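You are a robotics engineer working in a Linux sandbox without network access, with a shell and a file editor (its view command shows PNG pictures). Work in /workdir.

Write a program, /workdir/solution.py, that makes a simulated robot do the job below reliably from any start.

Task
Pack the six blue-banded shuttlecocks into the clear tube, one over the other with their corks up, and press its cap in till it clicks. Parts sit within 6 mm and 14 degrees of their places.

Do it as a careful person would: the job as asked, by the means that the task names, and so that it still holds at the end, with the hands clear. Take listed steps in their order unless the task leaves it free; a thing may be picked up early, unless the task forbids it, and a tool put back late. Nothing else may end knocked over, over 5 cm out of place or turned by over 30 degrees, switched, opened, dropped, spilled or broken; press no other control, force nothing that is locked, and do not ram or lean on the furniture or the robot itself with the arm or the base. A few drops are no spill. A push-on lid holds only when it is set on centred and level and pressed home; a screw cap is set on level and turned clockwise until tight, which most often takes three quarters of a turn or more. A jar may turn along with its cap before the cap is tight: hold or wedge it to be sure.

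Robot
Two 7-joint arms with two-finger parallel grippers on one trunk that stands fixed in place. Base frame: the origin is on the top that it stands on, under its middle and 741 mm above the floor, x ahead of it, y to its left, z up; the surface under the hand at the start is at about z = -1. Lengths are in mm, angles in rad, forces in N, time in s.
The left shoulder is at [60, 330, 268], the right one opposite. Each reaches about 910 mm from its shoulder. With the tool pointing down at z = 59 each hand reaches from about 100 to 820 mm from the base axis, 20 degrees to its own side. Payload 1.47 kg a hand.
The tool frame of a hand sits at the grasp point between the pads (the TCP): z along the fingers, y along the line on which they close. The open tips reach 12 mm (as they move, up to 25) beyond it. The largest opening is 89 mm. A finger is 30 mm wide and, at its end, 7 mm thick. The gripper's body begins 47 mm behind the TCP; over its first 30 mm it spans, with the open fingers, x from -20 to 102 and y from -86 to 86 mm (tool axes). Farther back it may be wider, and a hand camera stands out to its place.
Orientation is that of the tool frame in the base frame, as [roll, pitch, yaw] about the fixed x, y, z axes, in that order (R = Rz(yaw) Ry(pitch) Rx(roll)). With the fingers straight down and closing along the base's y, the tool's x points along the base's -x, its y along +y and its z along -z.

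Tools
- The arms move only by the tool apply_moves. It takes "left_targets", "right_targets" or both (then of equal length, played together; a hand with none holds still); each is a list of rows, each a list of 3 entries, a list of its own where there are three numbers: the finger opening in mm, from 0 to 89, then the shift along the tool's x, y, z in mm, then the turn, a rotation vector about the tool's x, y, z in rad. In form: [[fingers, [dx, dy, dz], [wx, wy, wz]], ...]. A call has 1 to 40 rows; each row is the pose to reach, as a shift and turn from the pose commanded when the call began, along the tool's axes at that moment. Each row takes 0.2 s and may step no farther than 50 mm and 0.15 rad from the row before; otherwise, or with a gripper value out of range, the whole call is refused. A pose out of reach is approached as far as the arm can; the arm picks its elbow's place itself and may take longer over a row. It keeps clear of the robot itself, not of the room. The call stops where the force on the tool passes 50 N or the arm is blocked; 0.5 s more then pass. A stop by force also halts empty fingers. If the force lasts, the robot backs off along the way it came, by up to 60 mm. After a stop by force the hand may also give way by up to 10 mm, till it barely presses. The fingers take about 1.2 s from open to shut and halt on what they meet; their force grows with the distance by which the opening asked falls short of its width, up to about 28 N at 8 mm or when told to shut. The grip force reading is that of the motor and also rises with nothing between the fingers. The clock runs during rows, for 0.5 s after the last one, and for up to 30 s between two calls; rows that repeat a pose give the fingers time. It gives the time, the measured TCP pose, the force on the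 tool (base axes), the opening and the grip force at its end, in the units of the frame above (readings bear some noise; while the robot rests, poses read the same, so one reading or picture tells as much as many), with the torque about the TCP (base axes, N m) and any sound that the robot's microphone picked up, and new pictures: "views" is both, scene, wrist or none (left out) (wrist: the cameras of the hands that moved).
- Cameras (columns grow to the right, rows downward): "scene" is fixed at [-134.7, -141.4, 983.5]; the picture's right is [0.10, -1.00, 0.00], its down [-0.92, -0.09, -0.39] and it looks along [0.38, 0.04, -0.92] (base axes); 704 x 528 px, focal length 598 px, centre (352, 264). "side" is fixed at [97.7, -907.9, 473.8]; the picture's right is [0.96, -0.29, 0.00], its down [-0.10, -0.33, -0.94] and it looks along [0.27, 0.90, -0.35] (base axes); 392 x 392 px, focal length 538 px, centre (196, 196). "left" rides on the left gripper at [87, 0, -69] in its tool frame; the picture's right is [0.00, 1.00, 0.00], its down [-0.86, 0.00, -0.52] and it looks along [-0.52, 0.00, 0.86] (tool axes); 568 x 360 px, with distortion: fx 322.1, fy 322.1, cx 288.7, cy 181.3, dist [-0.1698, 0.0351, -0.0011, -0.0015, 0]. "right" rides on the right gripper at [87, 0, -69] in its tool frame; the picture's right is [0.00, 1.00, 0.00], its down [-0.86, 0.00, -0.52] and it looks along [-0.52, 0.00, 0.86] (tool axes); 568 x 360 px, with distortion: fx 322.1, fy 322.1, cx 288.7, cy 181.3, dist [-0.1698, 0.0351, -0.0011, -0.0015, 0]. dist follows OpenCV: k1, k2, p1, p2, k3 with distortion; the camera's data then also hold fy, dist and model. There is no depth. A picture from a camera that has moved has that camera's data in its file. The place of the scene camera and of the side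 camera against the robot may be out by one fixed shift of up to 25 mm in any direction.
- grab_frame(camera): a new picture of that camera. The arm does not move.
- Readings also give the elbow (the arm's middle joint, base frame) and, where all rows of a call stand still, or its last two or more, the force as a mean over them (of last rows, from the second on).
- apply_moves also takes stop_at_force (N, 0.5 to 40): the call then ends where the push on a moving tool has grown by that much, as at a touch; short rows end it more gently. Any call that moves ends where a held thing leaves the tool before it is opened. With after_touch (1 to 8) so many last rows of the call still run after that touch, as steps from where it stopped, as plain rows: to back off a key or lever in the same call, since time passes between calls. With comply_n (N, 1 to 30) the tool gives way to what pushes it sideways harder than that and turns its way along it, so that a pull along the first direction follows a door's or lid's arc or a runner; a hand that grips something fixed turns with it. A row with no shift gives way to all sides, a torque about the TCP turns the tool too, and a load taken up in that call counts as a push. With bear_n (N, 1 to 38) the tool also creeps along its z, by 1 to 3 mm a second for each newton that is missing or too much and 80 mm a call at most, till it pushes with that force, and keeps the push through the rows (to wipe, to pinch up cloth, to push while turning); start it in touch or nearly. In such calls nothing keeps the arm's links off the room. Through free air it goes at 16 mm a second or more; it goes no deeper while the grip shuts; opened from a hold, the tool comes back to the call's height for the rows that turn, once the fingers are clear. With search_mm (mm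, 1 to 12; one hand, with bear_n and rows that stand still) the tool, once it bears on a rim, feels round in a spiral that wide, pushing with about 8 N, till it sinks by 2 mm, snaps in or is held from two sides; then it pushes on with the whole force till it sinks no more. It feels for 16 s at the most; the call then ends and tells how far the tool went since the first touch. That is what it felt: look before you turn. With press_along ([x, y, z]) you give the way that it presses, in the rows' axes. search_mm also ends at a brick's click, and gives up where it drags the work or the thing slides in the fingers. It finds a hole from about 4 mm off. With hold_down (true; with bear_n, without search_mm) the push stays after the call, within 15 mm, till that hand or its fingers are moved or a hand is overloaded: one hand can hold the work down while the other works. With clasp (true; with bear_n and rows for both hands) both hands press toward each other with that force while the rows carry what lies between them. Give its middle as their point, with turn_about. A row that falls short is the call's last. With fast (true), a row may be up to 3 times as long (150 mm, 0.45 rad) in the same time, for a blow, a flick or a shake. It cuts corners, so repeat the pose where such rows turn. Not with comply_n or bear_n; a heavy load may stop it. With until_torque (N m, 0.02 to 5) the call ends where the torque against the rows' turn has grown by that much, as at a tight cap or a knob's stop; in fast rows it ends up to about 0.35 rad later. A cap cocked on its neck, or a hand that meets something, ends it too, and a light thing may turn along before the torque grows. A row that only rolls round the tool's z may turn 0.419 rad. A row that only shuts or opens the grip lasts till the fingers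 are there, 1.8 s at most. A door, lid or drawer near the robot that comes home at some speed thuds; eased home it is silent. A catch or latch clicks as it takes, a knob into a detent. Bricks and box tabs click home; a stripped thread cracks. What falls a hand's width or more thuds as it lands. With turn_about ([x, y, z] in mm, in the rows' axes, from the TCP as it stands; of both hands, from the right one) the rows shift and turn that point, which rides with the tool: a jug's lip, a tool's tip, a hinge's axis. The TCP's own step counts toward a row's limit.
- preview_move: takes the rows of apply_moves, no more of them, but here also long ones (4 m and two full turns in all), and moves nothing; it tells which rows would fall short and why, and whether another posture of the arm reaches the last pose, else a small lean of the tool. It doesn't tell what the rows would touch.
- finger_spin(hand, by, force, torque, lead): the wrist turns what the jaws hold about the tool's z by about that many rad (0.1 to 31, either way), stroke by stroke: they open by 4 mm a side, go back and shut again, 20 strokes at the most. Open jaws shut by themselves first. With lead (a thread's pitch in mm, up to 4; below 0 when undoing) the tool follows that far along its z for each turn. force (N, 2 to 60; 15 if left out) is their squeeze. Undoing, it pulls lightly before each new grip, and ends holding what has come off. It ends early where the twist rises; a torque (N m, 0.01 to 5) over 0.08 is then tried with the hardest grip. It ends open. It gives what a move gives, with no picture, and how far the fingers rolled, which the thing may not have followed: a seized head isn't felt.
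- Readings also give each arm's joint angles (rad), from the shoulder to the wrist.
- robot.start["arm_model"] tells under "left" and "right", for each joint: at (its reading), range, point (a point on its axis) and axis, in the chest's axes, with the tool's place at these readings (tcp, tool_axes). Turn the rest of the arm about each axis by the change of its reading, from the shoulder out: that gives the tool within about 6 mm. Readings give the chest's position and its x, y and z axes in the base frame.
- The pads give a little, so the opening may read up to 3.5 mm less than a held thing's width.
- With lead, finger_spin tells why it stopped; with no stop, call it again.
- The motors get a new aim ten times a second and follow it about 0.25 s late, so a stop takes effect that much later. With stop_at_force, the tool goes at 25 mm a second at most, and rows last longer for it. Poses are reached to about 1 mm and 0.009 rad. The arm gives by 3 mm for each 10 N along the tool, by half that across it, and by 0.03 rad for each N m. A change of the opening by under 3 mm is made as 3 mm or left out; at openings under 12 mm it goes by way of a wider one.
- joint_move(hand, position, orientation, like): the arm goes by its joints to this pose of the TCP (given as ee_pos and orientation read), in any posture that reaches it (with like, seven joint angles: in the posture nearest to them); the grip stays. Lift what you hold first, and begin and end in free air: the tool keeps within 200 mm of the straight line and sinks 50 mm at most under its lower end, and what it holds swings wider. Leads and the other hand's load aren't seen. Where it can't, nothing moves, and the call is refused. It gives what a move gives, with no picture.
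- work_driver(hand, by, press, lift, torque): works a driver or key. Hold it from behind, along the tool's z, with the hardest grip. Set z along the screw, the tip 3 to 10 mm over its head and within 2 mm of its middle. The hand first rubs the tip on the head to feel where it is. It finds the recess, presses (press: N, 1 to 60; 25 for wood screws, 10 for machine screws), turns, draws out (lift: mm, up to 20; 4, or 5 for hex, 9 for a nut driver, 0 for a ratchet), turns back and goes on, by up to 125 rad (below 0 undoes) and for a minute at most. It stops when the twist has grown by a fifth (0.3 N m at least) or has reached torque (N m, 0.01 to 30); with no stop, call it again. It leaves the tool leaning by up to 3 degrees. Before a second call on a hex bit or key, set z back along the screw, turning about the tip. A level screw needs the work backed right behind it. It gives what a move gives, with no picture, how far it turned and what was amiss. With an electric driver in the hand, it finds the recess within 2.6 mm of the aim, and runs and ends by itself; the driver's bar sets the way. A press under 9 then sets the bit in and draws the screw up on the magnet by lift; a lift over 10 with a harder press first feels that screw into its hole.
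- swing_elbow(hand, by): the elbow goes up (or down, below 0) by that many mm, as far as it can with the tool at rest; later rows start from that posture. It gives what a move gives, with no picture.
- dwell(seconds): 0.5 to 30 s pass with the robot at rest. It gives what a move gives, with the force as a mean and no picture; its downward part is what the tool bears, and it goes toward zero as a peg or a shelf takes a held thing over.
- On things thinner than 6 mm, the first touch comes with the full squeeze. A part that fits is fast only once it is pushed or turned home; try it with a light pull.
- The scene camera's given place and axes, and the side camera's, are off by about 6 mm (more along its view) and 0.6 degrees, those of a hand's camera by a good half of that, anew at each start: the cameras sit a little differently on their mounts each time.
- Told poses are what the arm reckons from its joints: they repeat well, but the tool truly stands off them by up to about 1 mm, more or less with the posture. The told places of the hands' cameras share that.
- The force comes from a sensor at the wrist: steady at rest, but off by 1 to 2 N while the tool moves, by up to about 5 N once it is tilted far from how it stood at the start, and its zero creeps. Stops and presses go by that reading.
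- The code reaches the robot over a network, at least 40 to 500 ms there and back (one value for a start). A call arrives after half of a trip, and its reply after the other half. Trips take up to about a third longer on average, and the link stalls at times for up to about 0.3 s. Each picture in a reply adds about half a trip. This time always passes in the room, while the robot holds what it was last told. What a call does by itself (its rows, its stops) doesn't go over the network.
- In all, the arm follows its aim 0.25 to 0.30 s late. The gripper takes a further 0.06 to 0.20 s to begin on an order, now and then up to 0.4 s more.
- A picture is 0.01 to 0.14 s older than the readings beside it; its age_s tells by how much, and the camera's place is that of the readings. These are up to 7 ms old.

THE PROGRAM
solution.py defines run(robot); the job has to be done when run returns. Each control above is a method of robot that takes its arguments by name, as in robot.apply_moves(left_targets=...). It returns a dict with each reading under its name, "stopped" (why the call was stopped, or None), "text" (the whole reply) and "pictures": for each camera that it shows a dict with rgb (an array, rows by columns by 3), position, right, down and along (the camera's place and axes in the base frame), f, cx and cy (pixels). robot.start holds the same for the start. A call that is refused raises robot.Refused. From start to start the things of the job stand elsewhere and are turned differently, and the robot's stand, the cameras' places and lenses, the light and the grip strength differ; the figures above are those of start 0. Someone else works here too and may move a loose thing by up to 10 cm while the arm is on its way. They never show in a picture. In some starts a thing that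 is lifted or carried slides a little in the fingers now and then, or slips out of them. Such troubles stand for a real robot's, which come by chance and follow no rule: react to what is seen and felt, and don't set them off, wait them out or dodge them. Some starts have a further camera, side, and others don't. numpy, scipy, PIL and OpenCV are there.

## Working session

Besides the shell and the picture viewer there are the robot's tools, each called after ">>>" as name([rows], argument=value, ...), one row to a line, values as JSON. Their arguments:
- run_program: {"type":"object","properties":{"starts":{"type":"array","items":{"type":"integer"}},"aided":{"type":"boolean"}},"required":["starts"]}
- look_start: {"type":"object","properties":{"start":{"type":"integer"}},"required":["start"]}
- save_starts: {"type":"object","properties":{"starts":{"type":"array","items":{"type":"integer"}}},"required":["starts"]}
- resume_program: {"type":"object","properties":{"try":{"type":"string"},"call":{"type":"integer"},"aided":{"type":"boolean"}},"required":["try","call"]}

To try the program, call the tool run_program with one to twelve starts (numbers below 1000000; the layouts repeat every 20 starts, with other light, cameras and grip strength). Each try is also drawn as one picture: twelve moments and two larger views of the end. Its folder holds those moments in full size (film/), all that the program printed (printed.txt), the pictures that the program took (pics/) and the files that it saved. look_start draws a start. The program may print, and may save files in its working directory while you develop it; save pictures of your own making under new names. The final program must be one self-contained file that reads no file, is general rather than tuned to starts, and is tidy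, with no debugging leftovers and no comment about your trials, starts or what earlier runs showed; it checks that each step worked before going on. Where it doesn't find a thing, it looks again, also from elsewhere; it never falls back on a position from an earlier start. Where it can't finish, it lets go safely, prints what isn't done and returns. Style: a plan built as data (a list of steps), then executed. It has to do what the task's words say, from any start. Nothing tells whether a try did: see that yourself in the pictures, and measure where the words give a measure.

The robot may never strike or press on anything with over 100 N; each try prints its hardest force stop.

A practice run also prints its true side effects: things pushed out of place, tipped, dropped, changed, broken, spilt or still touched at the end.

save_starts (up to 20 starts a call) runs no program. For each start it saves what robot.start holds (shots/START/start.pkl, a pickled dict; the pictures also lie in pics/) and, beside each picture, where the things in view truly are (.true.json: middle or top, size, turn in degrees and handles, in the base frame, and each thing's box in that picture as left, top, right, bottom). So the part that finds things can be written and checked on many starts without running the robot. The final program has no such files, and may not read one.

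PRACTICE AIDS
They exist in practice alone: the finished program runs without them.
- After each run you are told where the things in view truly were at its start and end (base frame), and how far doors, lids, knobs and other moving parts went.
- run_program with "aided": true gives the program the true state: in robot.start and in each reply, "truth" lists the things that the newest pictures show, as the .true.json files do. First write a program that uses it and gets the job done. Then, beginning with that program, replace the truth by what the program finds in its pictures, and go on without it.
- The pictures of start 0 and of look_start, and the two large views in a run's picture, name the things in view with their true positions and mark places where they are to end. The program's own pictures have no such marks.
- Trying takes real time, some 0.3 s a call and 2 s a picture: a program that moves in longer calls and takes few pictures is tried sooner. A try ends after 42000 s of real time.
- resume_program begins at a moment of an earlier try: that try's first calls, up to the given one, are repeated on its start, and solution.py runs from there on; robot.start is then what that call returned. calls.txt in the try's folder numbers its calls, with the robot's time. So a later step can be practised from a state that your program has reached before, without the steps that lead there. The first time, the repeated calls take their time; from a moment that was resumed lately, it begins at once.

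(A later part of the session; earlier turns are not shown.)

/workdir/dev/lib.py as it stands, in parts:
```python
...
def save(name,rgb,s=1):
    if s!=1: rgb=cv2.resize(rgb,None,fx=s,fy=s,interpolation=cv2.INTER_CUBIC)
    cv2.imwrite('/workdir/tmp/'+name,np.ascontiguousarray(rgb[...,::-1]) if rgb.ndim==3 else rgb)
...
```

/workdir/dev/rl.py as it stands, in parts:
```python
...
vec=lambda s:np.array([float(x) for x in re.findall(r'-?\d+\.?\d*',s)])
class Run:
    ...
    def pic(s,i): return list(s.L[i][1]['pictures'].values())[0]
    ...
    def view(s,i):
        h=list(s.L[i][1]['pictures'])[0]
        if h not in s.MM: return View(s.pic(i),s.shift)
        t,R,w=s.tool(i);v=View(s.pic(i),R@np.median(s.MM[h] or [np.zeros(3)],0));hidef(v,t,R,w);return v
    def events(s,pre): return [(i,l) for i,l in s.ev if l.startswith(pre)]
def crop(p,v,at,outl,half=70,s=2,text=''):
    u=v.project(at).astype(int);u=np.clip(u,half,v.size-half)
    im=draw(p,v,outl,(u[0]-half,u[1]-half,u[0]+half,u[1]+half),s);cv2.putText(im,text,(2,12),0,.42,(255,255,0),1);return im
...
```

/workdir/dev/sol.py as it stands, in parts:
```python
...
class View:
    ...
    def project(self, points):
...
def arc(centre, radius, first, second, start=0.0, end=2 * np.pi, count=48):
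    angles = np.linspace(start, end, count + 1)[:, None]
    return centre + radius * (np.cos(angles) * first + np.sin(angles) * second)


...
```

>>> run_program(starts=[47,50,51,52,53,54,55,56,57,58,59,60])

```text
start 47: the program ran to its end; ended at 357 s after 184 calls; force stops 0; side effects: none; picture: runs/034_start47/film.png
truly, at the start (base frame, mm): 
truly, at the end (base frame, mm): blue-banded shuttlecock middle [270.0, -139.0, 104.0], turned -50.0 degrees; blue-banded shuttlecock middle [271.0, -138.0, 154.0], turned -70.0 degrees; blue-banded shuttlecock middle [271.0, -138.0, 129.0], turned 41.0 degrees; blue-banded shuttlecock middle [270.0, -139.0, 79.0], turned 34.0 degrees; blue-banded shuttlecock middle [271.0, -138.0, 54.0], turned -57.0 degrees; blue-banded shuttlecock middle [270.0, -139.0, 179.0], turned -107.0 degrees; blue tube cap middle [270.0, -139.0, 241.0], turned 71.0 degrees; leaflet middle [486.0, 413.0, 133.0], turned -90.0 degrees; bare shuttlecock head middle [247.0, 411.0, 53.0], turned -90.0 degrees; green-banded shuttlecock middle [186.0, -364.0, 43.0], turned 145.0 degrees; spoilt feather middle [466.0, -592.0, 16.0], turned -90.0 degrees; flight feather middle [268.0, 305.0, 37.0], turned 0.0 degrees; spoilt feather middle [491.0, -596.0, 16.0], turned -87.0 degrees; waste tray middle [499.0, -607.0, 28.0], turned -90.0 degrees; spoilt feather middle [508.0, -600.0, 16.0], turned -90.0 degrees; flight feather middle [207.0, 304.0, 37.0], turned 0.0 degrees
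Done: the shuttlecocks are packed and the cap has clicked home.

start 50: the program ran to its end; ended at 400 s after 180 calls; force stops 0; side effects: none; picture: runs/034_start50/film.png
truly, at the start (base frame, mm): 
truly, at the end (base frame, mm): blue-banded shuttlecock middle [371.0, -47.0, 50.0], turned 171.0 degrees; blue-banded shuttlecock middle [368.0, -47.0, 125.0], turned -72.0 degrees; blue-banded shuttlecock middle [368.0, -48.0, 175.0], turned 34.0 degrees; blue-banded shuttlecock middle [370.0, -47.0, 100.0], turned 103.0 degrees; blue-banded shuttlecock middle [371.0, -47.0, 75.0], turned 168.0 degrees; blue-banded shuttlecock middle [368.0, -48.0, 150.0], turned -78.0 degrees; blue tube cap middle [369.0, -47.0, 237.0], turned 116.0 degrees; bare shuttlecock head middle [289.0, 497.0, 49.0], turned -84.0 degrees; leaflet middle [527.0, 523.0, 129.0], turned -84.0 degrees; flight feather middle [321.0, 394.0, 33.0], turned 6.0 degrees; flight feather middle [261.0, 386.0, 33.0], turned 6.0 degrees; flight feather middle [324.0, 362.0, 33.0], turned 6.0 degrees; flight feather middle [264.0, 354.0, 33.0], turned 6.0 degrees; flight feather middle [328.0, 330.0, 33.0], turned 6.0 degrees; flight feather middle [269.0, 324.0, 33.0], turned 6.0 degrees; flight feather middle [331.0, 298.0, 33.0], turned 6.0 degrees
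Done: the shuttlecocks are packed and the cap has clicked home.

start 51: the program ran to its end; ended at 381 s after 199 calls; force stops 0; side effects: none; picture: runs/034_start51/film.png
truly, at the start (base frame, mm): 
truly, at the end (base frame, mm): blue-banded shuttlecock middle [373.0, -21.0, 71.0], turned -115.0 degrees; blue-banded shuttlecock middle [370.0, -19.0, 170.0], turned -44.0 degrees; blue-banded shuttlecock middle [372.0, -20.0, 145.0], turned 14.0 degrees; blue-banded shuttlecock middle [372.0, -21.0, 95.0], turned 112.0 degrees; blue-banded shuttlecock middle [372.0, -20.0, 46.0], turned -101.0 degrees; blue-banded shuttlecock middle [372.0, -21.0, 120.0], turned -76.0 degrees; blue tube cap middle [372.0, -21.0, 232.0], turned 131.0 degrees; bare shuttlecock head middle [293.0, 524.0, 45.0], turned -84.0 degrees; leaflet middle [531.0, 549.0, 124.0], turned -84.0 degrees; flight feather middle [325.0, 420.0, 28.0], turned 6.0 degrees; flight feather middle [264.0, 413.0, 28.0], turned 6.0 degrees; flight feather middle [327.0, 388.0, 28.0], turned 6.0 degrees; flight feather middle [268.0, 381.0, 28.0], turned 6.0 degrees; flight feather middle [332.0, 357.0, 28.0], turned 6.0 degrees; flight feather middle [272.0, 350.0, 28.0], turned 6.0 degrees; flight feather middle [334.0, 325.0, 28.0], turned 6.0 degrees
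set the cap on the tube: the cap is not where it was
Done: the shuttlecocks are packed and the cap has clicked home.

start 52: the program ran to its end; ended at 400 s after 181 calls; force stops 0; side effects: none; picture: runs/034_start52/film.png
truly, at the start (base frame, mm): 
truly, at the end (base frame, mm): blue-banded shuttlecock middle [296.0, -51.0, 179.0], turned -123.0 degrees; blue-banded shuttlecock middle [297.0, -51.0, 154.0], turned 17.0 degrees; blue-banded shuttlecock middle [295.0, -52.0, 104.0], turned 42.0 degrees; blue-banded shuttlecock middle [296.0, -50.0, 79.0], turned 49.0 degrees; blue-banded shuttlecock middle [297.0, -51.0, 54.0], turned -162.0 degrees; blue-banded shuttlecock middle [296.0, -51.0, 129.0], turned -81.0 degrees; blue tube cap middle [296.0, -52.0, 240.0], turned 69.0 degrees; bare shuttlecock head middle [332.0, 497.0, 53.0], turned -96.0 degrees; flight feather middle [341.0, 389.0, 37.0], turned -6.0 degrees; flight feather middle [280.0, 394.0, 37.0], turned -6.0 degrees; flight feather middle [337.0, 358.0, 37.0], turned -6.0 degrees; leaflet middle [569.0, 473.0, 132.0], turned -96.0 degrees; flight feather middle [277.0, 362.0, 37.0], turned -6.0 degrees; spoilt feather middle [441.0, -524.0, 16.0], turned -96.0 degrees; flight feather middle [335.0, 326.0, 37.0], turned -6.0 degrees; flight feather middle [275.0, 332.0, 37.0], turned -6.0 degrees
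Done: the shuttlecocks are packed and the cap has clicked home.

start 53: the program ran to its end; ended at 374 s after 190 calls; force stops 0; side effects: none; picture: runs/034_start53/film.png
truly, at the start (base frame, mm): 
truly, at the end (base frame, mm): blue-banded shuttlecock middle [350.0, -174.0, 97.0], turned -102.0 degrees; blue-banded shuttlecock middle [350.0, -173.0, 147.0], turned -92.0 degrees; blue-banded shuttlecock middle [351.0, -174.0, 172.0], turned 26.0 degrees; blue-banded shuttlecock middle [350.0, -175.0, 72.0], turned 120.0 degrees; blue-banded shuttlecock middle [349.0, -175.0, 48.0], turned -102.0 degrees; blue-banded shuttlecock middle [349.0, -174.0, 122.0], turned -62.0 degrees; blue tube cap middle [349.0, -174.0, 234.0], turned 54.0 degrees; bare shuttlecock head middle [352.0, 376.0, 46.0], turned -92.0 degrees; green-banded shuttlecock middle [255.0, -395.0, 36.0], turned 143.0 degrees; leaflet middle [591.0, 367.0, 126.0], turned -92.0 degrees
Done: the shuttlecocks are packed and the cap has clicked home.

start 54: the program ran to its end; ended at 380 s after 178 calls; force stops 0; side effects: none; picture: runs/034_start54/film.png
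truly, at the start (base frame, mm): 
truly, at the end (base frame, mm): blue-banded shuttlecock middle [367.0, -49.0, 99.0], turned -119.0 degrees; blue-banded shuttlecock middle [366.0, -49.0, 124.0], turned -52.0 degrees; blue-banded shuttlecock middle [367.0, -49.0, 174.0], turned 2.0 degrees; blue-banded shuttlecock middle [367.0, -49.0, 74.0], turned 54.0 degrees; blue-banded shuttlecock middle [367.0, -49.0, 49.0], turned -69.0 degrees; blue-banded shuttlecock middle [366.0, -49.0, 149.0], turned -82.0 degrees; blue tube cap middle [366.0, -50.0, 235.0], turned 139.0 degrees; bare shuttlecock head middle [367.0, 501.0, 48.0], turned -92.0 degrees; flight feather middle [322.0, 395.0, 31.0], turned -2.0 degrees; flight feather middle [383.0, 393.0, 31.0], turned -2.0 degrees; flight feather middle [321.0, 363.0, 31.0], turned -2.0 degrees; flight feather middle [381.0, 361.0, 31.0], turned -2.0 degrees; flight feather middle [321.0, 332.0, 31.0], turned -2.0 degrees; flight feather middle [381.0, 329.0, 31.0], turned -2.0 degrees; leaflet middle [605.0, 492.0, 127.0], turned -92.0 degrees; flight feather middle [319.0, 299.0, 31.0], turned -2.0 degrees
Done: the shuttlecocks are packed and the cap has clicked home.

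start 55: the program ran to its end; ended at 349 s after 178 calls; force stops 0; side effects: none; picture: runs/034_start55/film.png
truly, at the start (base frame, mm): 
truly, at the end (base frame, mm): blue-banded shuttlecock middle [289.0, -74.0, 74.0], turned -76.0 degrees; blue-banded shuttlecock middle [289.0, -76.0, 99.0], turned -76.0 degrees; blue-banded shuttlecock middle [290.0, -76.0, 149.0], turned 22.0 degrees; blue-banded shuttlecock middle [289.0, -76.0, 174.0], turned -24.0 degrees; blue-banded shuttlecock middle [288.0, -75.0, 50.0], turned -173.0 degrees; blue-banded shuttlecock middle [290.0, -77.0, 124.0], turned -112.0 degrees; blue tube cap middle [289.0, -76.0, 236.0], turned 69.0 degrees; bare shuttlecock head middle [334.0, 472.0, 48.0], turned -97.0 degrees; flight feather middle [342.0, 364.0, 32.0], turned -7.0 degrees; flight feather middle [281.0, 370.0, 32.0], turned -7.0 degrees; leaflet middle [571.0, 444.0, 128.0], turned -97.0 degrees; spoilt feather middle [428.0, -551.0, 12.0], turned -97.0 degrees; flight feather middle [337.0, 333.0, 32.0], turned -7.0 degrees; flight feather middle [277.0, 338.0, 32.0], turned -7.0 degrees; waste tray middle [459.0, -570.0, 23.0], turned -97.0 degrees; flight feather middle [335.0, 301.0, 32.0], turned -7.0 degrees
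Done: the shuttlecocks are packed and the cap has clicked home.

start 56: the program ran to its end; ended at 359 s after 178 calls; force stops 0; side effects: none; picture: runs/034_start56/film.png
truly, at the start (base frame, mm): 
truly, at the end (base frame, mm): blue-banded shuttlecock middle [355.0, -33.0, 79.0], turned -106.0 degrees; blue-banded shuttlecock middle [357.0, -33.0, 179.0], turned -82.0 degrees; blue-banded shuttlecock middle [358.0, -34.0, 154.0], turned 43.0 degrees; blue-banded shuttlecock middle [356.0, -33.0, 104.0], turned 161.0 degrees; blue-banded shuttlecock middle [356.0, -33.0, 54.0], turned -105.0 degrees; blue-banded shuttlecock middle [357.0, -34.0, 129.0], turned -108.0 degrees; blue tube cap middle [355.0, -33.0, 240.0], turned -132.0 degrees; leaflet middle [487.0, 543.0, 132.0], turned -81.0 degrees; bare shuttlecock head middle [251.0, 507.0, 53.0], turned -81.0 degrees; flight feather middle [288.0, 405.0, 37.0], turned 9.0 degrees; flight feather middle [291.0, 373.0, 37.0], turned 9.0 degrees; flight feather middle [227.0, 395.0, 37.0], turned 9.0 degrees; flight feather middle [297.0, 342.0, 37.0], turned 9.0 degrees; flight feather middle [232.0, 363.0, 37.0], turned 9.0 degrees; flight feather middle [238.0, 333.0, 37.0], turned 9.0 degrees; flight feather middle [301.0, 310.0, 37.0], turned 9.0 degrees
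Done: the shuttlecocks are packed and the cap has clicked home.

start 57: the program ran to its end; ended at 366 s after 192 calls; force stops 0; side effects: none; picture: runs/034_start57/film.png
truly, at the start (base frame, mm): 
truly, at the end (base frame, mm): blue-banded shuttlecock middle [298.0, -137.0, 177.0], turned -143.0 degrees; blue-banded shuttlecock middle [299.0, -137.0, 102.0], turned -64.0 degrees; blue-banded shuttlecock middle [299.0, -137.0, 152.0], turned 32.0 degrees; blue-banded shuttlecock middle [300.0, -136.0, 77.0], turned 44.0 degrees; blue-banded shuttlecock middle [299.0, -137.0, 52.0], turned -77.0 degrees; blue-banded shuttlecock middle [299.0, -138.0, 127.0], turned -83.0 degrees; blue tube cap middle [299.0, -138.0, 238.0], turned -176.0 degrees; bare shuttlecock head middle [300.0, 413.0, 51.0], turned -92.0 degrees; leaflet middle [538.0, 403.0, 130.0], turned -92.0 degrees; green-banded shuttlecock middle [205.0, -359.0, 40.0], turned 143.0 degrees; flight feather middle [316.0, 305.0, 35.0], turned -2.0 degrees; spoilt feather middle [474.0, -600.0, 14.0], turned -92.0 degrees; flight feather middle [255.0, 307.0, 35.0], turned -2.0 degrees; spoilt feather middle [499.0, -605.0, 14.0], turned -89.0 degrees; waste tray middle [506.0, -616.0, 25.0], turned -92.0 degrees; flight feather middle [314.0, 274.0, 35.0], turned -2.0 degrees
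Done: the shuttlecocks are packed and the cap has clicked home.

start 58: the program ran to its end; ended at 338 s after 179 calls; force stops 0; side effects: none; picture: runs/034_start58/film.png
truly, at the start (base frame, mm): 
truly, at the end (base frame, mm): blue-banded shuttlecock middle [373.0, -23.0, 173.0], turned -141.0 degrees; blue-banded shuttlecock middle [374.0, -23.0, 148.0], turned 7.0 degrees; blue-banded shuttlecock middle [374.0, -23.0, 98.0], turned 47.0 degrees; blue-banded shuttlecock middle [374.0, -24.0, 73.0], turned 110.0 degrees; blue-banded shuttlecock middle [374.0, -23.0, 48.0], turned -126.0 degrees; blue-banded shuttlecock middle [374.0, -24.0, 123.0], turned -68.0 degrees; blue tube cap middle [374.0, -24.0, 234.0], turned -107.0 degrees; leaflet middle [503.0, 553.0, 126.0], turned -81.0 degrees; bare shuttlecock head middle [267.0, 516.0, 47.0], turned -81.0 degrees; flight feather middle [304.0, 414.0, 30.0], turned 9.0 degrees; flight feather middle [308.0, 382.0, 30.0], turned 9.0 degrees; flight feather middle [244.0, 403.0, 30.0], turned 9.0 degrees; flight feather middle [314.0, 351.0, 30.0], turned 9.0 degrees; flight feather middle [249.0, 371.0, 30.0], turned 9.0 degrees; flight feather middle [255.0, 341.0, 30.0], turned 9.0 degrees; flight feather middle [318.0, 319.0, 30.0], turned 9.0 degrees
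Done: the shuttlecocks are packed and the cap has clicked home.

start 59: the program ran to its end; ended at 536 s after 225 calls; force stops 0; side effects: none; picture: runs/034_start59/film.png
truly, at the start (base frame, mm): 
truly, at the end (base frame, mm): blue-banded shuttlecock middle [324.0, -183.0, 102.0], turned -145.0 degrees; blue-banded shuttlecock middle [324.0, -184.0, 177.0], turned -91.0 degrees; blue-banded shuttlecock middle [325.0, -184.0, 152.0], turned 55.0 degrees; blue-banded shuttlecock middle [322.0, -183.0, 77.0], turned 138.0 degrees; blue-banded shuttlecock middle [321.0, -182.0, 52.0], turned -73.0 degrees; blue-banded shuttlecock middle [324.0, -184.0, 127.0], turned -112.0 degrees; blue tube cap middle [323.0, -183.0, 238.0], turned 35.0 degrees; bare shuttlecock head middle [396.0, 362.0, 51.0], turned -100.0 degrees; green-banded shuttlecock middle [201.0, -391.0, 40.0], turned 135.0 degrees
set the cap on the tube: the cap is not where it was
set the cap on the tube: the cap is not where it was
Done: the shuttlecocks are packed and the cap has clicked home.

start 60: the program ran to its end; ended at 372 s after 195 calls; force stops 0; side effects: none; picture: runs/034_start60/film.png
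truly, at the start (base frame, mm): 
truly, at the end (base frame, mm): blue-banded shuttlecock middle [362.0, -139.0, 78.0], turned -117.0 degrees; blue-banded shuttlecock middle [362.0, -137.0, 127.0], turned -61.0 degrees; blue-banded shuttlecock middle [362.0, -138.0, 177.0], turned 35.0 degrees; blue-banded shuttlecock middle [362.0, -137.0, 103.0], turned 90.0 degrees; blue-banded shuttlecock middle [362.0, -139.0, 53.0], turned -91.0 degrees; blue-banded shuttlecock middle [362.0, -137.0, 152.0], turned -105.0 degrees; blue tube cap middle [361.0, -138.0, 239.0], turned -84.0 degrees; bare shuttlecock head middle [337.0, 412.0, 52.0], turned -90.0 degrees; green-banded shuttlecock middle [278.0, -364.0, 41.0], turned 145.0 degrees; leaflet middle [576.0, 413.0, 131.0], turned -90.0 degrees; flight feather middle [359.0, 305.0, 35.0], turned 0.0 degrees; flight feather middle [298.0, 304.0, 35.0], turned 0.0 degrees
set the cap on the tube: the cap is not where it was
Done: the shuttlecocks are packed and the cap has clicked home.
```

```bash
cd /workdir/dev && ./rep.sh 034 | cut -c1-250; grep -c leant ../runs/034*/full.txt | grep -v :0; for s in 59 60 51; do echo == $s; sed -n '/== set the cap/,$p' ../runs/034_start$s/full.txt | grep -v "^   #" | cut -c1-140; done; grep -h -o "heard: [^']*" ../runs/034*/full.txt | sort | uniq -c
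```

```text
034_start47 r2 r4 r r r r l | lean - 1 1 0 1 0 0 0 | dz 5 sc 0.82 | catch [(0.0, 1.7)]  | swing 2.4 slide -0 sh 0.63 | thr 0.98 | seat [1.2, 1.2]  
034_start50 r2 r r r r l r | lean - 1 3 1 0 1 1 0 | dz 5 sc 0.78 | catch []  | swing 2.2 slide 1 sh 0.74 | thr 0.98 | seat [1.1, 1.1]  
034_start51 r2 r r r l l2 r r | lean - 0 1 1 2 1 2 2 2 | dz 7 sc 0.69 | catch [] STUCKSTUCKSTUCK | swing 0.7 slide 1 sh 0.71 | thr 0.94 | seat [0.1, 1.4]  
034_start52 r r2 r r r2 r r | lean - 1 2 1 1 1 1 1 | dz 6 sc 0.87 | catch []  | swing 0.5 slide 1 sh 0.77 | thr 0.95 | seat [0.8, 1.0]  
034_start53 r r2 r2 r r r r6 r6 r | lean - 1 1 0 1 1 1 1 | dz 5 sc 0.91 | catch []  | swing 0.9 slide 1 sh 0.76 | thr 0.99 | seat [-0.7, 0.3]  
034_start54 r2 r r r r l r | lean - 0 1 0 1 0 3 1 | dz 5 sc 0.84 | catch []  | swing 0.8 slide 2 sh 0.77 | thr 0.83 | seat [1.5, 1.7]  
034_start55 r r r r l l2 r | lean - 2 3 1 2 1 1 1 | dz 4 sc 0.86 | catch []  | swing 1.3 slide 0 sh 0.69 | thr 0.95 | seat [-0.6, 0.4]  
034_start56 r r r r l l2 r | lean - 0 0 1 2 3 2 2 | dz 5 sc 0.75 | catch []  | swing 1.1 slide 1 sh 0.73 | thr 0.96 | seat [0.5, 1.5]  
034_start57 r r4 r r r r r6 r6 r | lean - 1 1 1 1 1 1 1 | dz 5 sc 0.91 | catch []  | swing 2.0 slide 1 sh 0.68 | thr 0.98 | seat [0.9, 0.6]  
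034_start58 r r l r r r r | lean - 1 1 1 0 1 1 1 | dz 3 sc 0.87 | catch []  | swing 0.8 slide 1 sh 0.74 | thr 0.92 | seat [0.5, 1.0]  
034_start59 r r4 r r r r r6 r6 r6 r r | lean - 0 6 2 0 2 1 1 1 2 | dz 7 sc 0.88 | catch []  | swing 0.8 slide 0 sh 0.70 | thr 0.95 | seat [-0.4, 0.7]  
034_start60 r r r2 r r r r r | lean - 1 1 1 5 2 1 0 1 | dz 4 sc 0.87 | catch []  | swing 4.1 slide 1 sh 0.74 | thr 1.00 | seat [0.5, 1.1]  
== 59
== set the cap on the tube
      chose right [ 131.5 -202.    39.3] [1.05, -0.6, 0.0] 994 of 14 gap 50 roll 0.0
      cap [ 121.6 -209.6    6.1] [-6.4 -1.6  0. ] 0.0 0.5 0.61
set the cap on the tube: the cap is not where it was
      mount [ 1.5 -3.3 -1.7]
      cap [ 322.8 -183.6  226.3] [-0.1  0.5 -7.3] 0.0 1.0 -0.06
      top [  1.2  -1.2 -23. ] 0.93
      cap votes [([128.0, -208.0], 2.2), ([456.0, -386.0], 0.11), ([460.0, -360.0], 0.1)]
      shuttle [354.  -62.   68.6] [0. 0. 1.] -0.25 1.3
      shuttle [ 196.  -392.    68.6] [0. 0. 1.] -0.07 0.84
      chose right [ 128.  -201.    39.3] [1.57, -0.6, 0.0] 975 of 14 gap 52 roll 0.1
      cap [ 122.9 -209.2    6.1] [-5.1 -1.2  0. ] 0.0 0.71 0.64
      chose right [223.3 -41.4  40. ] [1.05, -0.6, 0.0] 2041 of 96 gap 32 roll 0.0
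      chose right [220.  -48.   35.2] [1.05, 0.0, 0.0] 1025 of 120 gap 46 roll 0.0
      cap [223.  -54.    6.1] [ 3. -6.  0.] 0.0 0.0 0.02
set the cap on the tube: the cap is not where it was
      cap [ 323.  -183.8  226.2] [ 0.1  0.3 -7.4] 0.0 1.0 -0.07
      top [  2.5  -1.2 -26. ] 0.89
      cap votes [([162.0, -114.0], 2.62)]
      shuttle [354.  -62.   68.6] [0. 0. 1.] -0.25 1.4
      shuttle [ 196.  -392.    68.6] [0. 0. 1.] -0.17 0.86
      chose right [ 162.  -114.    35.2] [1.05, 0.0, 0.0] 1014 of 108 gap 17 roll 0.1
      cap [ 157.5 -113.3    6.1] [-4.5  0.7  0. ] 0.0 1.0 0.7
      expect [ 0.2  0.3 29.1]
      cap [ 321.3 -184.2  322.7] [-0.9 -0.2 -1.2] -1.3 1.0 0.67
      held cap Hold(point=array([-0.7, -0. , 30.3]), pitch=np.float64(-0.02303335134694159))
      rim off [-0.1  0.2  0. ]
      cap seat -0.44324863808225246
      cap [ 323.5 -183.6  233.5] [ 0.6  0.5 -0.2] 0.0 1.0 0.6
      cap [ 323.1 -183.7  233.2] [ 0.2  0.4 -0.4] 0.0 1.0 0.81
== press the cap in
      touch 0.6759183660950043
      cap [ 322.7 -183.6  232.3] [-0.2  0.5 -1.3] 0.0 1.0 0.6
      cap [ 322.1 -183.8  232.3] [-0.8  0.3 -1.4] 0.0 1.0 0.81
== take the hands away
Done: the shuttlecocks are packed and the cap has clicked home.
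== 60
== set the cap on the tube
      chose right [136.  -16.   35.5] [0.26, 0.0, 0.0] 1016 of 84 gap 19 roll 1.1
      cap [148.5 -21.2   6.4] [12.5 -5.2  0. ] 0.0 0.06 0.03
set the cap on the tube: the cap is not where it was
      mount [-1.8  1.2  6.3]
      cap [ 360.2 -138.4  225.7] [-0.8  0.8 -8.2] 0.0 1.0 -0.05
      top [  0.    1.2 -23. ] 0.87
      cap votes [([228.0, -14.0], 2.45), ([536.0, -312.0], 0.39)]
      shuttle [ 278.  -366.    68.9] [0. 0. 1.] -0.26 1.34
      shuttle [370.  -12.   68.9] [0. 0. 1.] -0.09 1.09
      chose right [228.  -14.   35.5] [1.05, 0.0, 0.0] 1025 of 136 gap 62 roll 0.0
      cap [228.1 -11.6   6.4] [0.1 2.4 0. ] 0.0 1.0 0.65
      expect [-0.7 -0.5 29.2]
      cap [ 360.5 -138.9  323.8] [-0.3 -0.1 -0.9] -1.5 1.0 0.67
      held cap Hold(point=array([-1. , -0.6, 30.1]), pitch=np.float64(-0.02562092393946283))
      rim off [-0.4 -0.   0. ]
      cap seat 0.5456972091585612
      cap [ 360.2 -138.7  234. ] [-0.8  0.4  0. ] 0.0 1.0 0.55
      cap [ 360.2 -138.9  234.3] [-0.7  0.3  0.3] 0.0 1.0 0.8
== press the cap in
      touch 1.086262755299174
      cap [ 360.4 -138.2  232.5] [-0.6  0.9 -1.4] 0.0 1.0 0.54
      cap [ 360.4 -138.3  233.4] [-0.6  0.8 -0.5] 0.0 1.0 0.78
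== take the hands away
Done: the shuttlecocks are packed and the cap has clicked home.
== 51
== set the cap on the tube
      chose right [160.  -12.   28.4] [0.52, 0.0, 0.0] 1023 of 109 gap 33 roll 0.7
      cap [175.6  -0.   -0.6] [15.6 12.   0. ] 0.0 0.04 0.04
set the cap on the tube: the cap is not where it was
      cap [371.8 -20.7 220.7] [-0.1  0.4 -6.2] 0.0 0.98 -0.05
      top [ -1.2   2.5 -23. ] 0.96
      cap votes [([216.0, 14.0], 2.7), ([522.0, -120.0], 0.22), ([524.0, -96.0], 0.08)]
      shuttle [ 310.  -250.    61.9] [0. 0. 1.] -0.18 1.73
      shuttle [370.  102.   61.9] [0. 0. 1.] -0.04 1.21
      chose right [216.   14.   28.4] [1.05, 0.0, 0.0] 1025 of 128 gap 45 roll 0.1
      cap [211.6  13.5  -0.6] [-4.4 -0.5  0. ] 0.0 1.0 0.65
      expect [-0.8 -0.1 29.3]
      cap [372.6 -21.5 315. ] [-0.2 -0.  -0.9] -1.5 1.0 0.67
      held cap Hold(point=array([-0.9, -0.2, 30.2]), pitch=np.float64(-0.026014119026847943))
      rim off [-0.6 -0.   0. ]
      cap seat 0.09082283490215559
      cap [372.1 -20.6 227.3] [0.2 0.5 0.4] 0.0 1.0 0.58
      cap [371.8 -20.8 226.6] [-0.1  0.3 -0.3] 0.0 1.0 0.8
== press the cap in
      touch 1.4273714146329155
      cap [371.6 -21.  226.4] [-0.3  0.1 -0.5] 0.0 1.0 0.58
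      cap [371.3 -21.2 225.6] [-0.6 -0.1 -1.3] 0.0 1.0 0.81
== take the hands away
Done: the shuttlecocks are packed and the cap has clicked home.
     12 heard: snap
     25 heard: thud
```

```bash
cd /workdir/dev && grep -B12 -A10 "STUCK" ../runs/034_start51/full.txt | cut -c1-170; cat > t33.py <<'P'
from t24 import *
from PIL import Image
out=[]
for n in ('034_start59','034_start53','034_start57'):
    r=Run(n)
    for i,l in r.events('cap ['):
        x=vec(l)
        if x[2]<20 and x[-2]>.2 and len(out)<6:
            v=r.view(i);print(n,i,l)
            im=crop(r.pic(i),v,x[:3],[S.arc(x[:3],38.1,X,Y)],half=140,s=1)
            u=np.clip(v.project(x[:3]).astype(int),140,v.size-140);b=np.clip(v.blue[u[1]-140:u[1]+140,u[0]-140:u[0]+140]*250+50,0,255).astype(np.uint8)
            out.append(np.vstack([im,np.dstack([b]*3)]))
Image.fromarray(np.hstack(out)).save('../tmp/a.png')
P
python t33.py
```

```text
   # 121 237.8 take/creep l [184.9, 186.6, 85.7] f-0.78 t-0.25 F [0.9, 0.4, 0.3] w 45.4 q [ 1.1 -0.6 -0.3  3.  -0.2  1.   0.2] 
   # 122 240.0 pick_shuttle/take l [182.6, 189.0, 72.8] f-0.79 t-0.25 F [0.8, 0.6, 0.4] w 45.4 q [ 1.1 -0.6 -0.3  3.  -0.2  0.9  0.2] 
   # 123 242.2 take/grip l [182.7, 189.0, 72.8] f-0.79 t-0.26 F [0.9, 0.7, 0.5] w 26.6 q [ 1.1 -0.5 -0.3  3.  -0.2  0.9  0.2] 
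   # 124 246.6 pack_next/insert l [374.4, -22.5, 332.1] f-0.84 t-0.25 F [0.9, 0.5, 0.2] w 26.6 q [ 1.1  0.2 -0.3  1.5  0.1  1.7 -0. ] 
   # 125 pic 29 pack_next/insert ['left']
      held [-0.1  0.2 -0.1] 0.75
      rim off [-0.5  0.7  0. ]
   # 126 247.9 pack_next/insert l [372.6, -22.4, 320.4] f-0.85 t-0.25 F [0.7, 0.5, 0.2] w 26.6 q [ 1.1  0.2 -0.3  1.5  0.   1.7 -0. ] 
   # 127 249.0 pack_next/insert l [373.3, -23.2, 314.2] f-0.85 t-0.26 F [0.7, 0.5, 0.5] w 26.6 q [ 1.1  0.2 -0.3  1.5  0.1  1.7 -0. ] 
   # 128 251.6 pack_next/insert l [373.5, -23.2, 297.4] f-0.84 t-0.26 F [0.8, 0.6, 0.2] w 26.6 q [ 1.1  0.2 -0.3  1.6  0.1  1.6 -0. ] 
      entry 0.0 [0.1 0.3 9.3]
   # 129 254.8 insert/release l [374.1, -22.9, 243.8] f-0.85 t-0.25 F [0.6, 0.8, -0.3] w 26.6 q [ 1.2  0.2 -0.4  1.7  0.1  1.5 -0.1] ['TOUCH']
      release STUCK 21.767760383880386
   # 130 255.9 insert/release l [373.4, -22.2, 243.3] f-0.84 t-0.25 F [0.6, 0.8, -0.2] w 26.6 q [ 1.2  0.2 -0.4  1.7  0.1  1.5 -0.1] ['TOUCH']
      release STUCK 21.267760383880386
   # 131 257.1 insert/release l [373.9, -22.7, 243.1] f-0.84 t-0.25 F [0.1, 0.9, 0.6] w 26.6 q [ 1.2  0.2 -0.4  1.7  0.1  1.5 -0.1] ['TOUCH']
      release STUCK 21.06776038388037
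      release [ 0.4  0.2 21.1] 19.2
   # 132 258.3 release/grip l [373.8, -22.6, 243.2] f-0.84 t-0.26 F [0.6, 0.6, 0.0] w 32.0 q [ 1.2  0.2 -0.4  1.7  0.1  1.5 -0.1] 
   # 133 259.9 release/lift_and_inspect l [373.8, -22.6, 258.0] f-0.84 t-0.26 F [0.8, 0.7, 0.1] w 32.0 q [ 1.2  0.2 -0.4  1.7  0.1  1.5 -0.1] 
   # 134 261.3 release/lift_and_inspect l [373.4, -22.5, 313.2] f-0.84 t-0.26 F [0.6, 0.7, 0.3] w 32.0 q [ 1.1  0.2 -0.4  1.5  0.1  1.7 -0. ] 
   # 135 263.2 inspect_tube/look_into_tube l [306.7, -0.8, 298.6] f-0.85 t0.35 F [-0.8, -0.6, 0.3] w 44.6 q [ 1.2 -0.5 -0.2  2.4 -0.2  0.9  0.2] 
   # 136 pic 30 inspect_tube/look_into_tube ['left']
   # 137 264.6 inspect_tube/look_into_tube l [359.9, 46.0, 299.6] f-0.84 t0.35 F [-0.7, -0.8, 0.3] w 44.6 q [ 1.2 -0.5 -0.4  2.4 -0.2  0.9  0.1] 
   # 138 pic 31 inspect_tube/look_into_tube ['left']
      cap [372.4 -20.3 221.1] [ 0.5  0.7 -5.8] 0.0 1.0 -0.04
      top [ -1.2   2.5 -23. ] 0.75
034_start59 38 cap [ 121.6 -209.6    6.1] [-6.4 -1.6  0. ] 0.0 0.5 0.61
034_start59 45 cap [ 122.9 -209.2    6.1] [-5.1 -1.2  0. ] 0.0 0.71 0.64
034_start59 53 cap [ 157.5 -113.3    6.1] [-4.5  0.7  0. ] 0.0 1.0 0.7
034_start53 38 cap [ 133.  -244.8    2. ] [-5.  -6.8  0. ] 0.0 0.69 0.63
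034_start53 39 cap [ 201.2 -115.3    2. ] [1.2 0.7 0. ] 0.0 1.0 0.66
034_start57 38 cap [  76.3 -194.8    6.1] [-3.7 -0.8  0. ] 0.0 0.73 0.65
```

View /workdir/tmp/a.png

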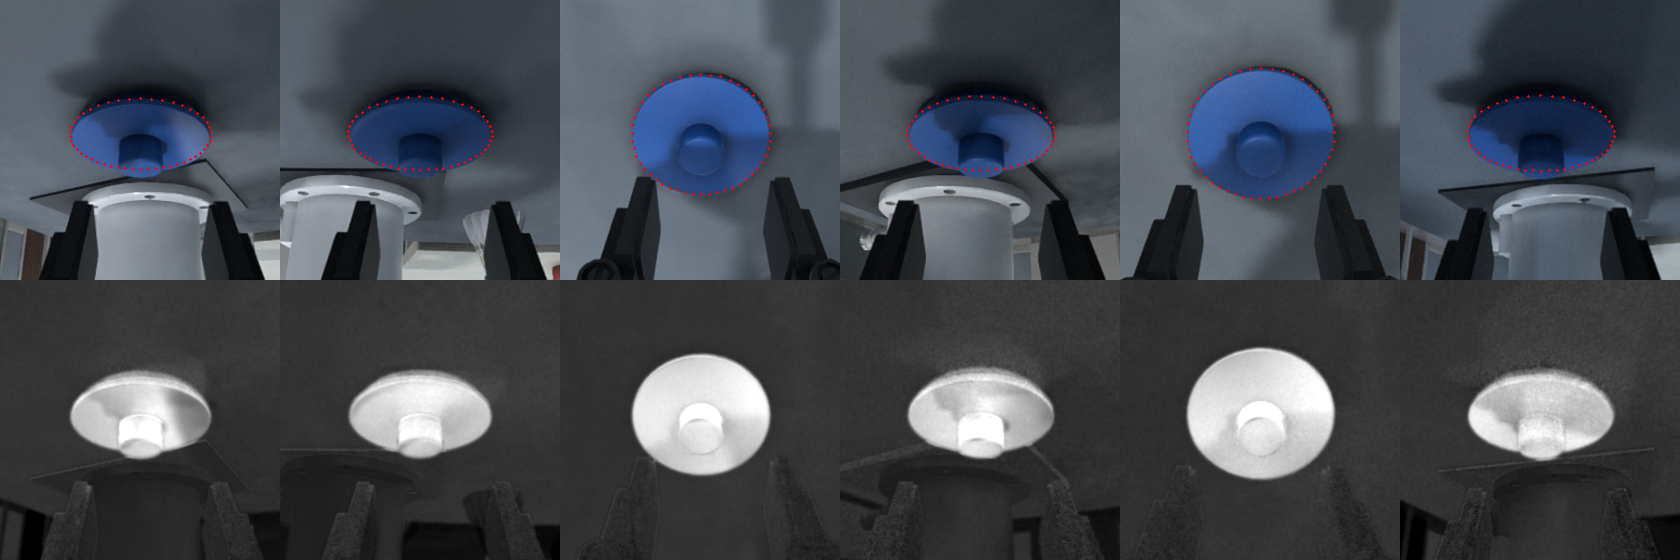

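```bash
cd /workdir/dev && cat build.sh && grep -n "share" p1_see.py p3_job.py && wc -l p1_see.py p2_move.py p3_job.py
```

```text
#!/bin/sh
cd /workdir/dev
cat p1_see.py p2_move.py p3_job.py > sol.py
if [ "$1" = final ]; then grep -v '#dev$' sol.py > ../solution.py; else cat sol.py $@ logger.py > ../solution.py; fi
p1_see.py:128:        """For each shift of an outline, the share of it where the field falls outward."""
p1_see.py:142:        Returns the parameters and the share of the outline that agrees with the picture.
p1_see.py:145:        found, change, share = guess, np.zeros(len(guess)), 0.0
p1_see.py:166:            share = np.sum(np.abs(misses(found)) < 1.5) / max(shown.sum(), 0.5 * len(shown))
p1_see.py:167:        return found, share
p1_see.py:302:    shift, share = view.fit(-view.light, outline_of, guess, (6, 6, 6), (10, 4, 2), 0.1)
p1_see.py:303:    return shift if share > 0.65 else None
p1_see.py:308:    rim, share = view.fit(view.blue, lambda v: [arc(v, RIM_RADIUS, X, Y, count=72)], guess, spread, (10, 3, 2),
p1_see.py:310:    return rim if share > 0.65 and abs(rim[2] - guess[2]) < 40 else None
p1_see.py:425:    found, share = view.fit(view.light, outline_of, guess, (5, 0.1, 1), (3, 2, 2), 0.05)
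p1_see.py:426:    print("      held", found * [1, 57.3, 1], round(share, 2))  #dev
p1_see.py:427:    return hold_of(found) if share > 0.5 else None
p1_see.py:456:    found, share = view.fit(view.blue, outline_of, np.r_[guess + moves[score.argmax()], 0], spread, (12, 4, 2), 0.05)
p1_see.py:459:    print("      cap", found[:3], found[:3] - guess, round(found[3] * 57.3, 1), round(share, 2), len(face) and round(float(np.median(face)), 2))  #dev
p1_see.py:460:    return found if share > 0.5 and np.sum(face > 0.3) > 0.6 * len(face) else None
  473 p1_see.py
  216 p2_move.py
  546 p3_job.py
 1235 total
```

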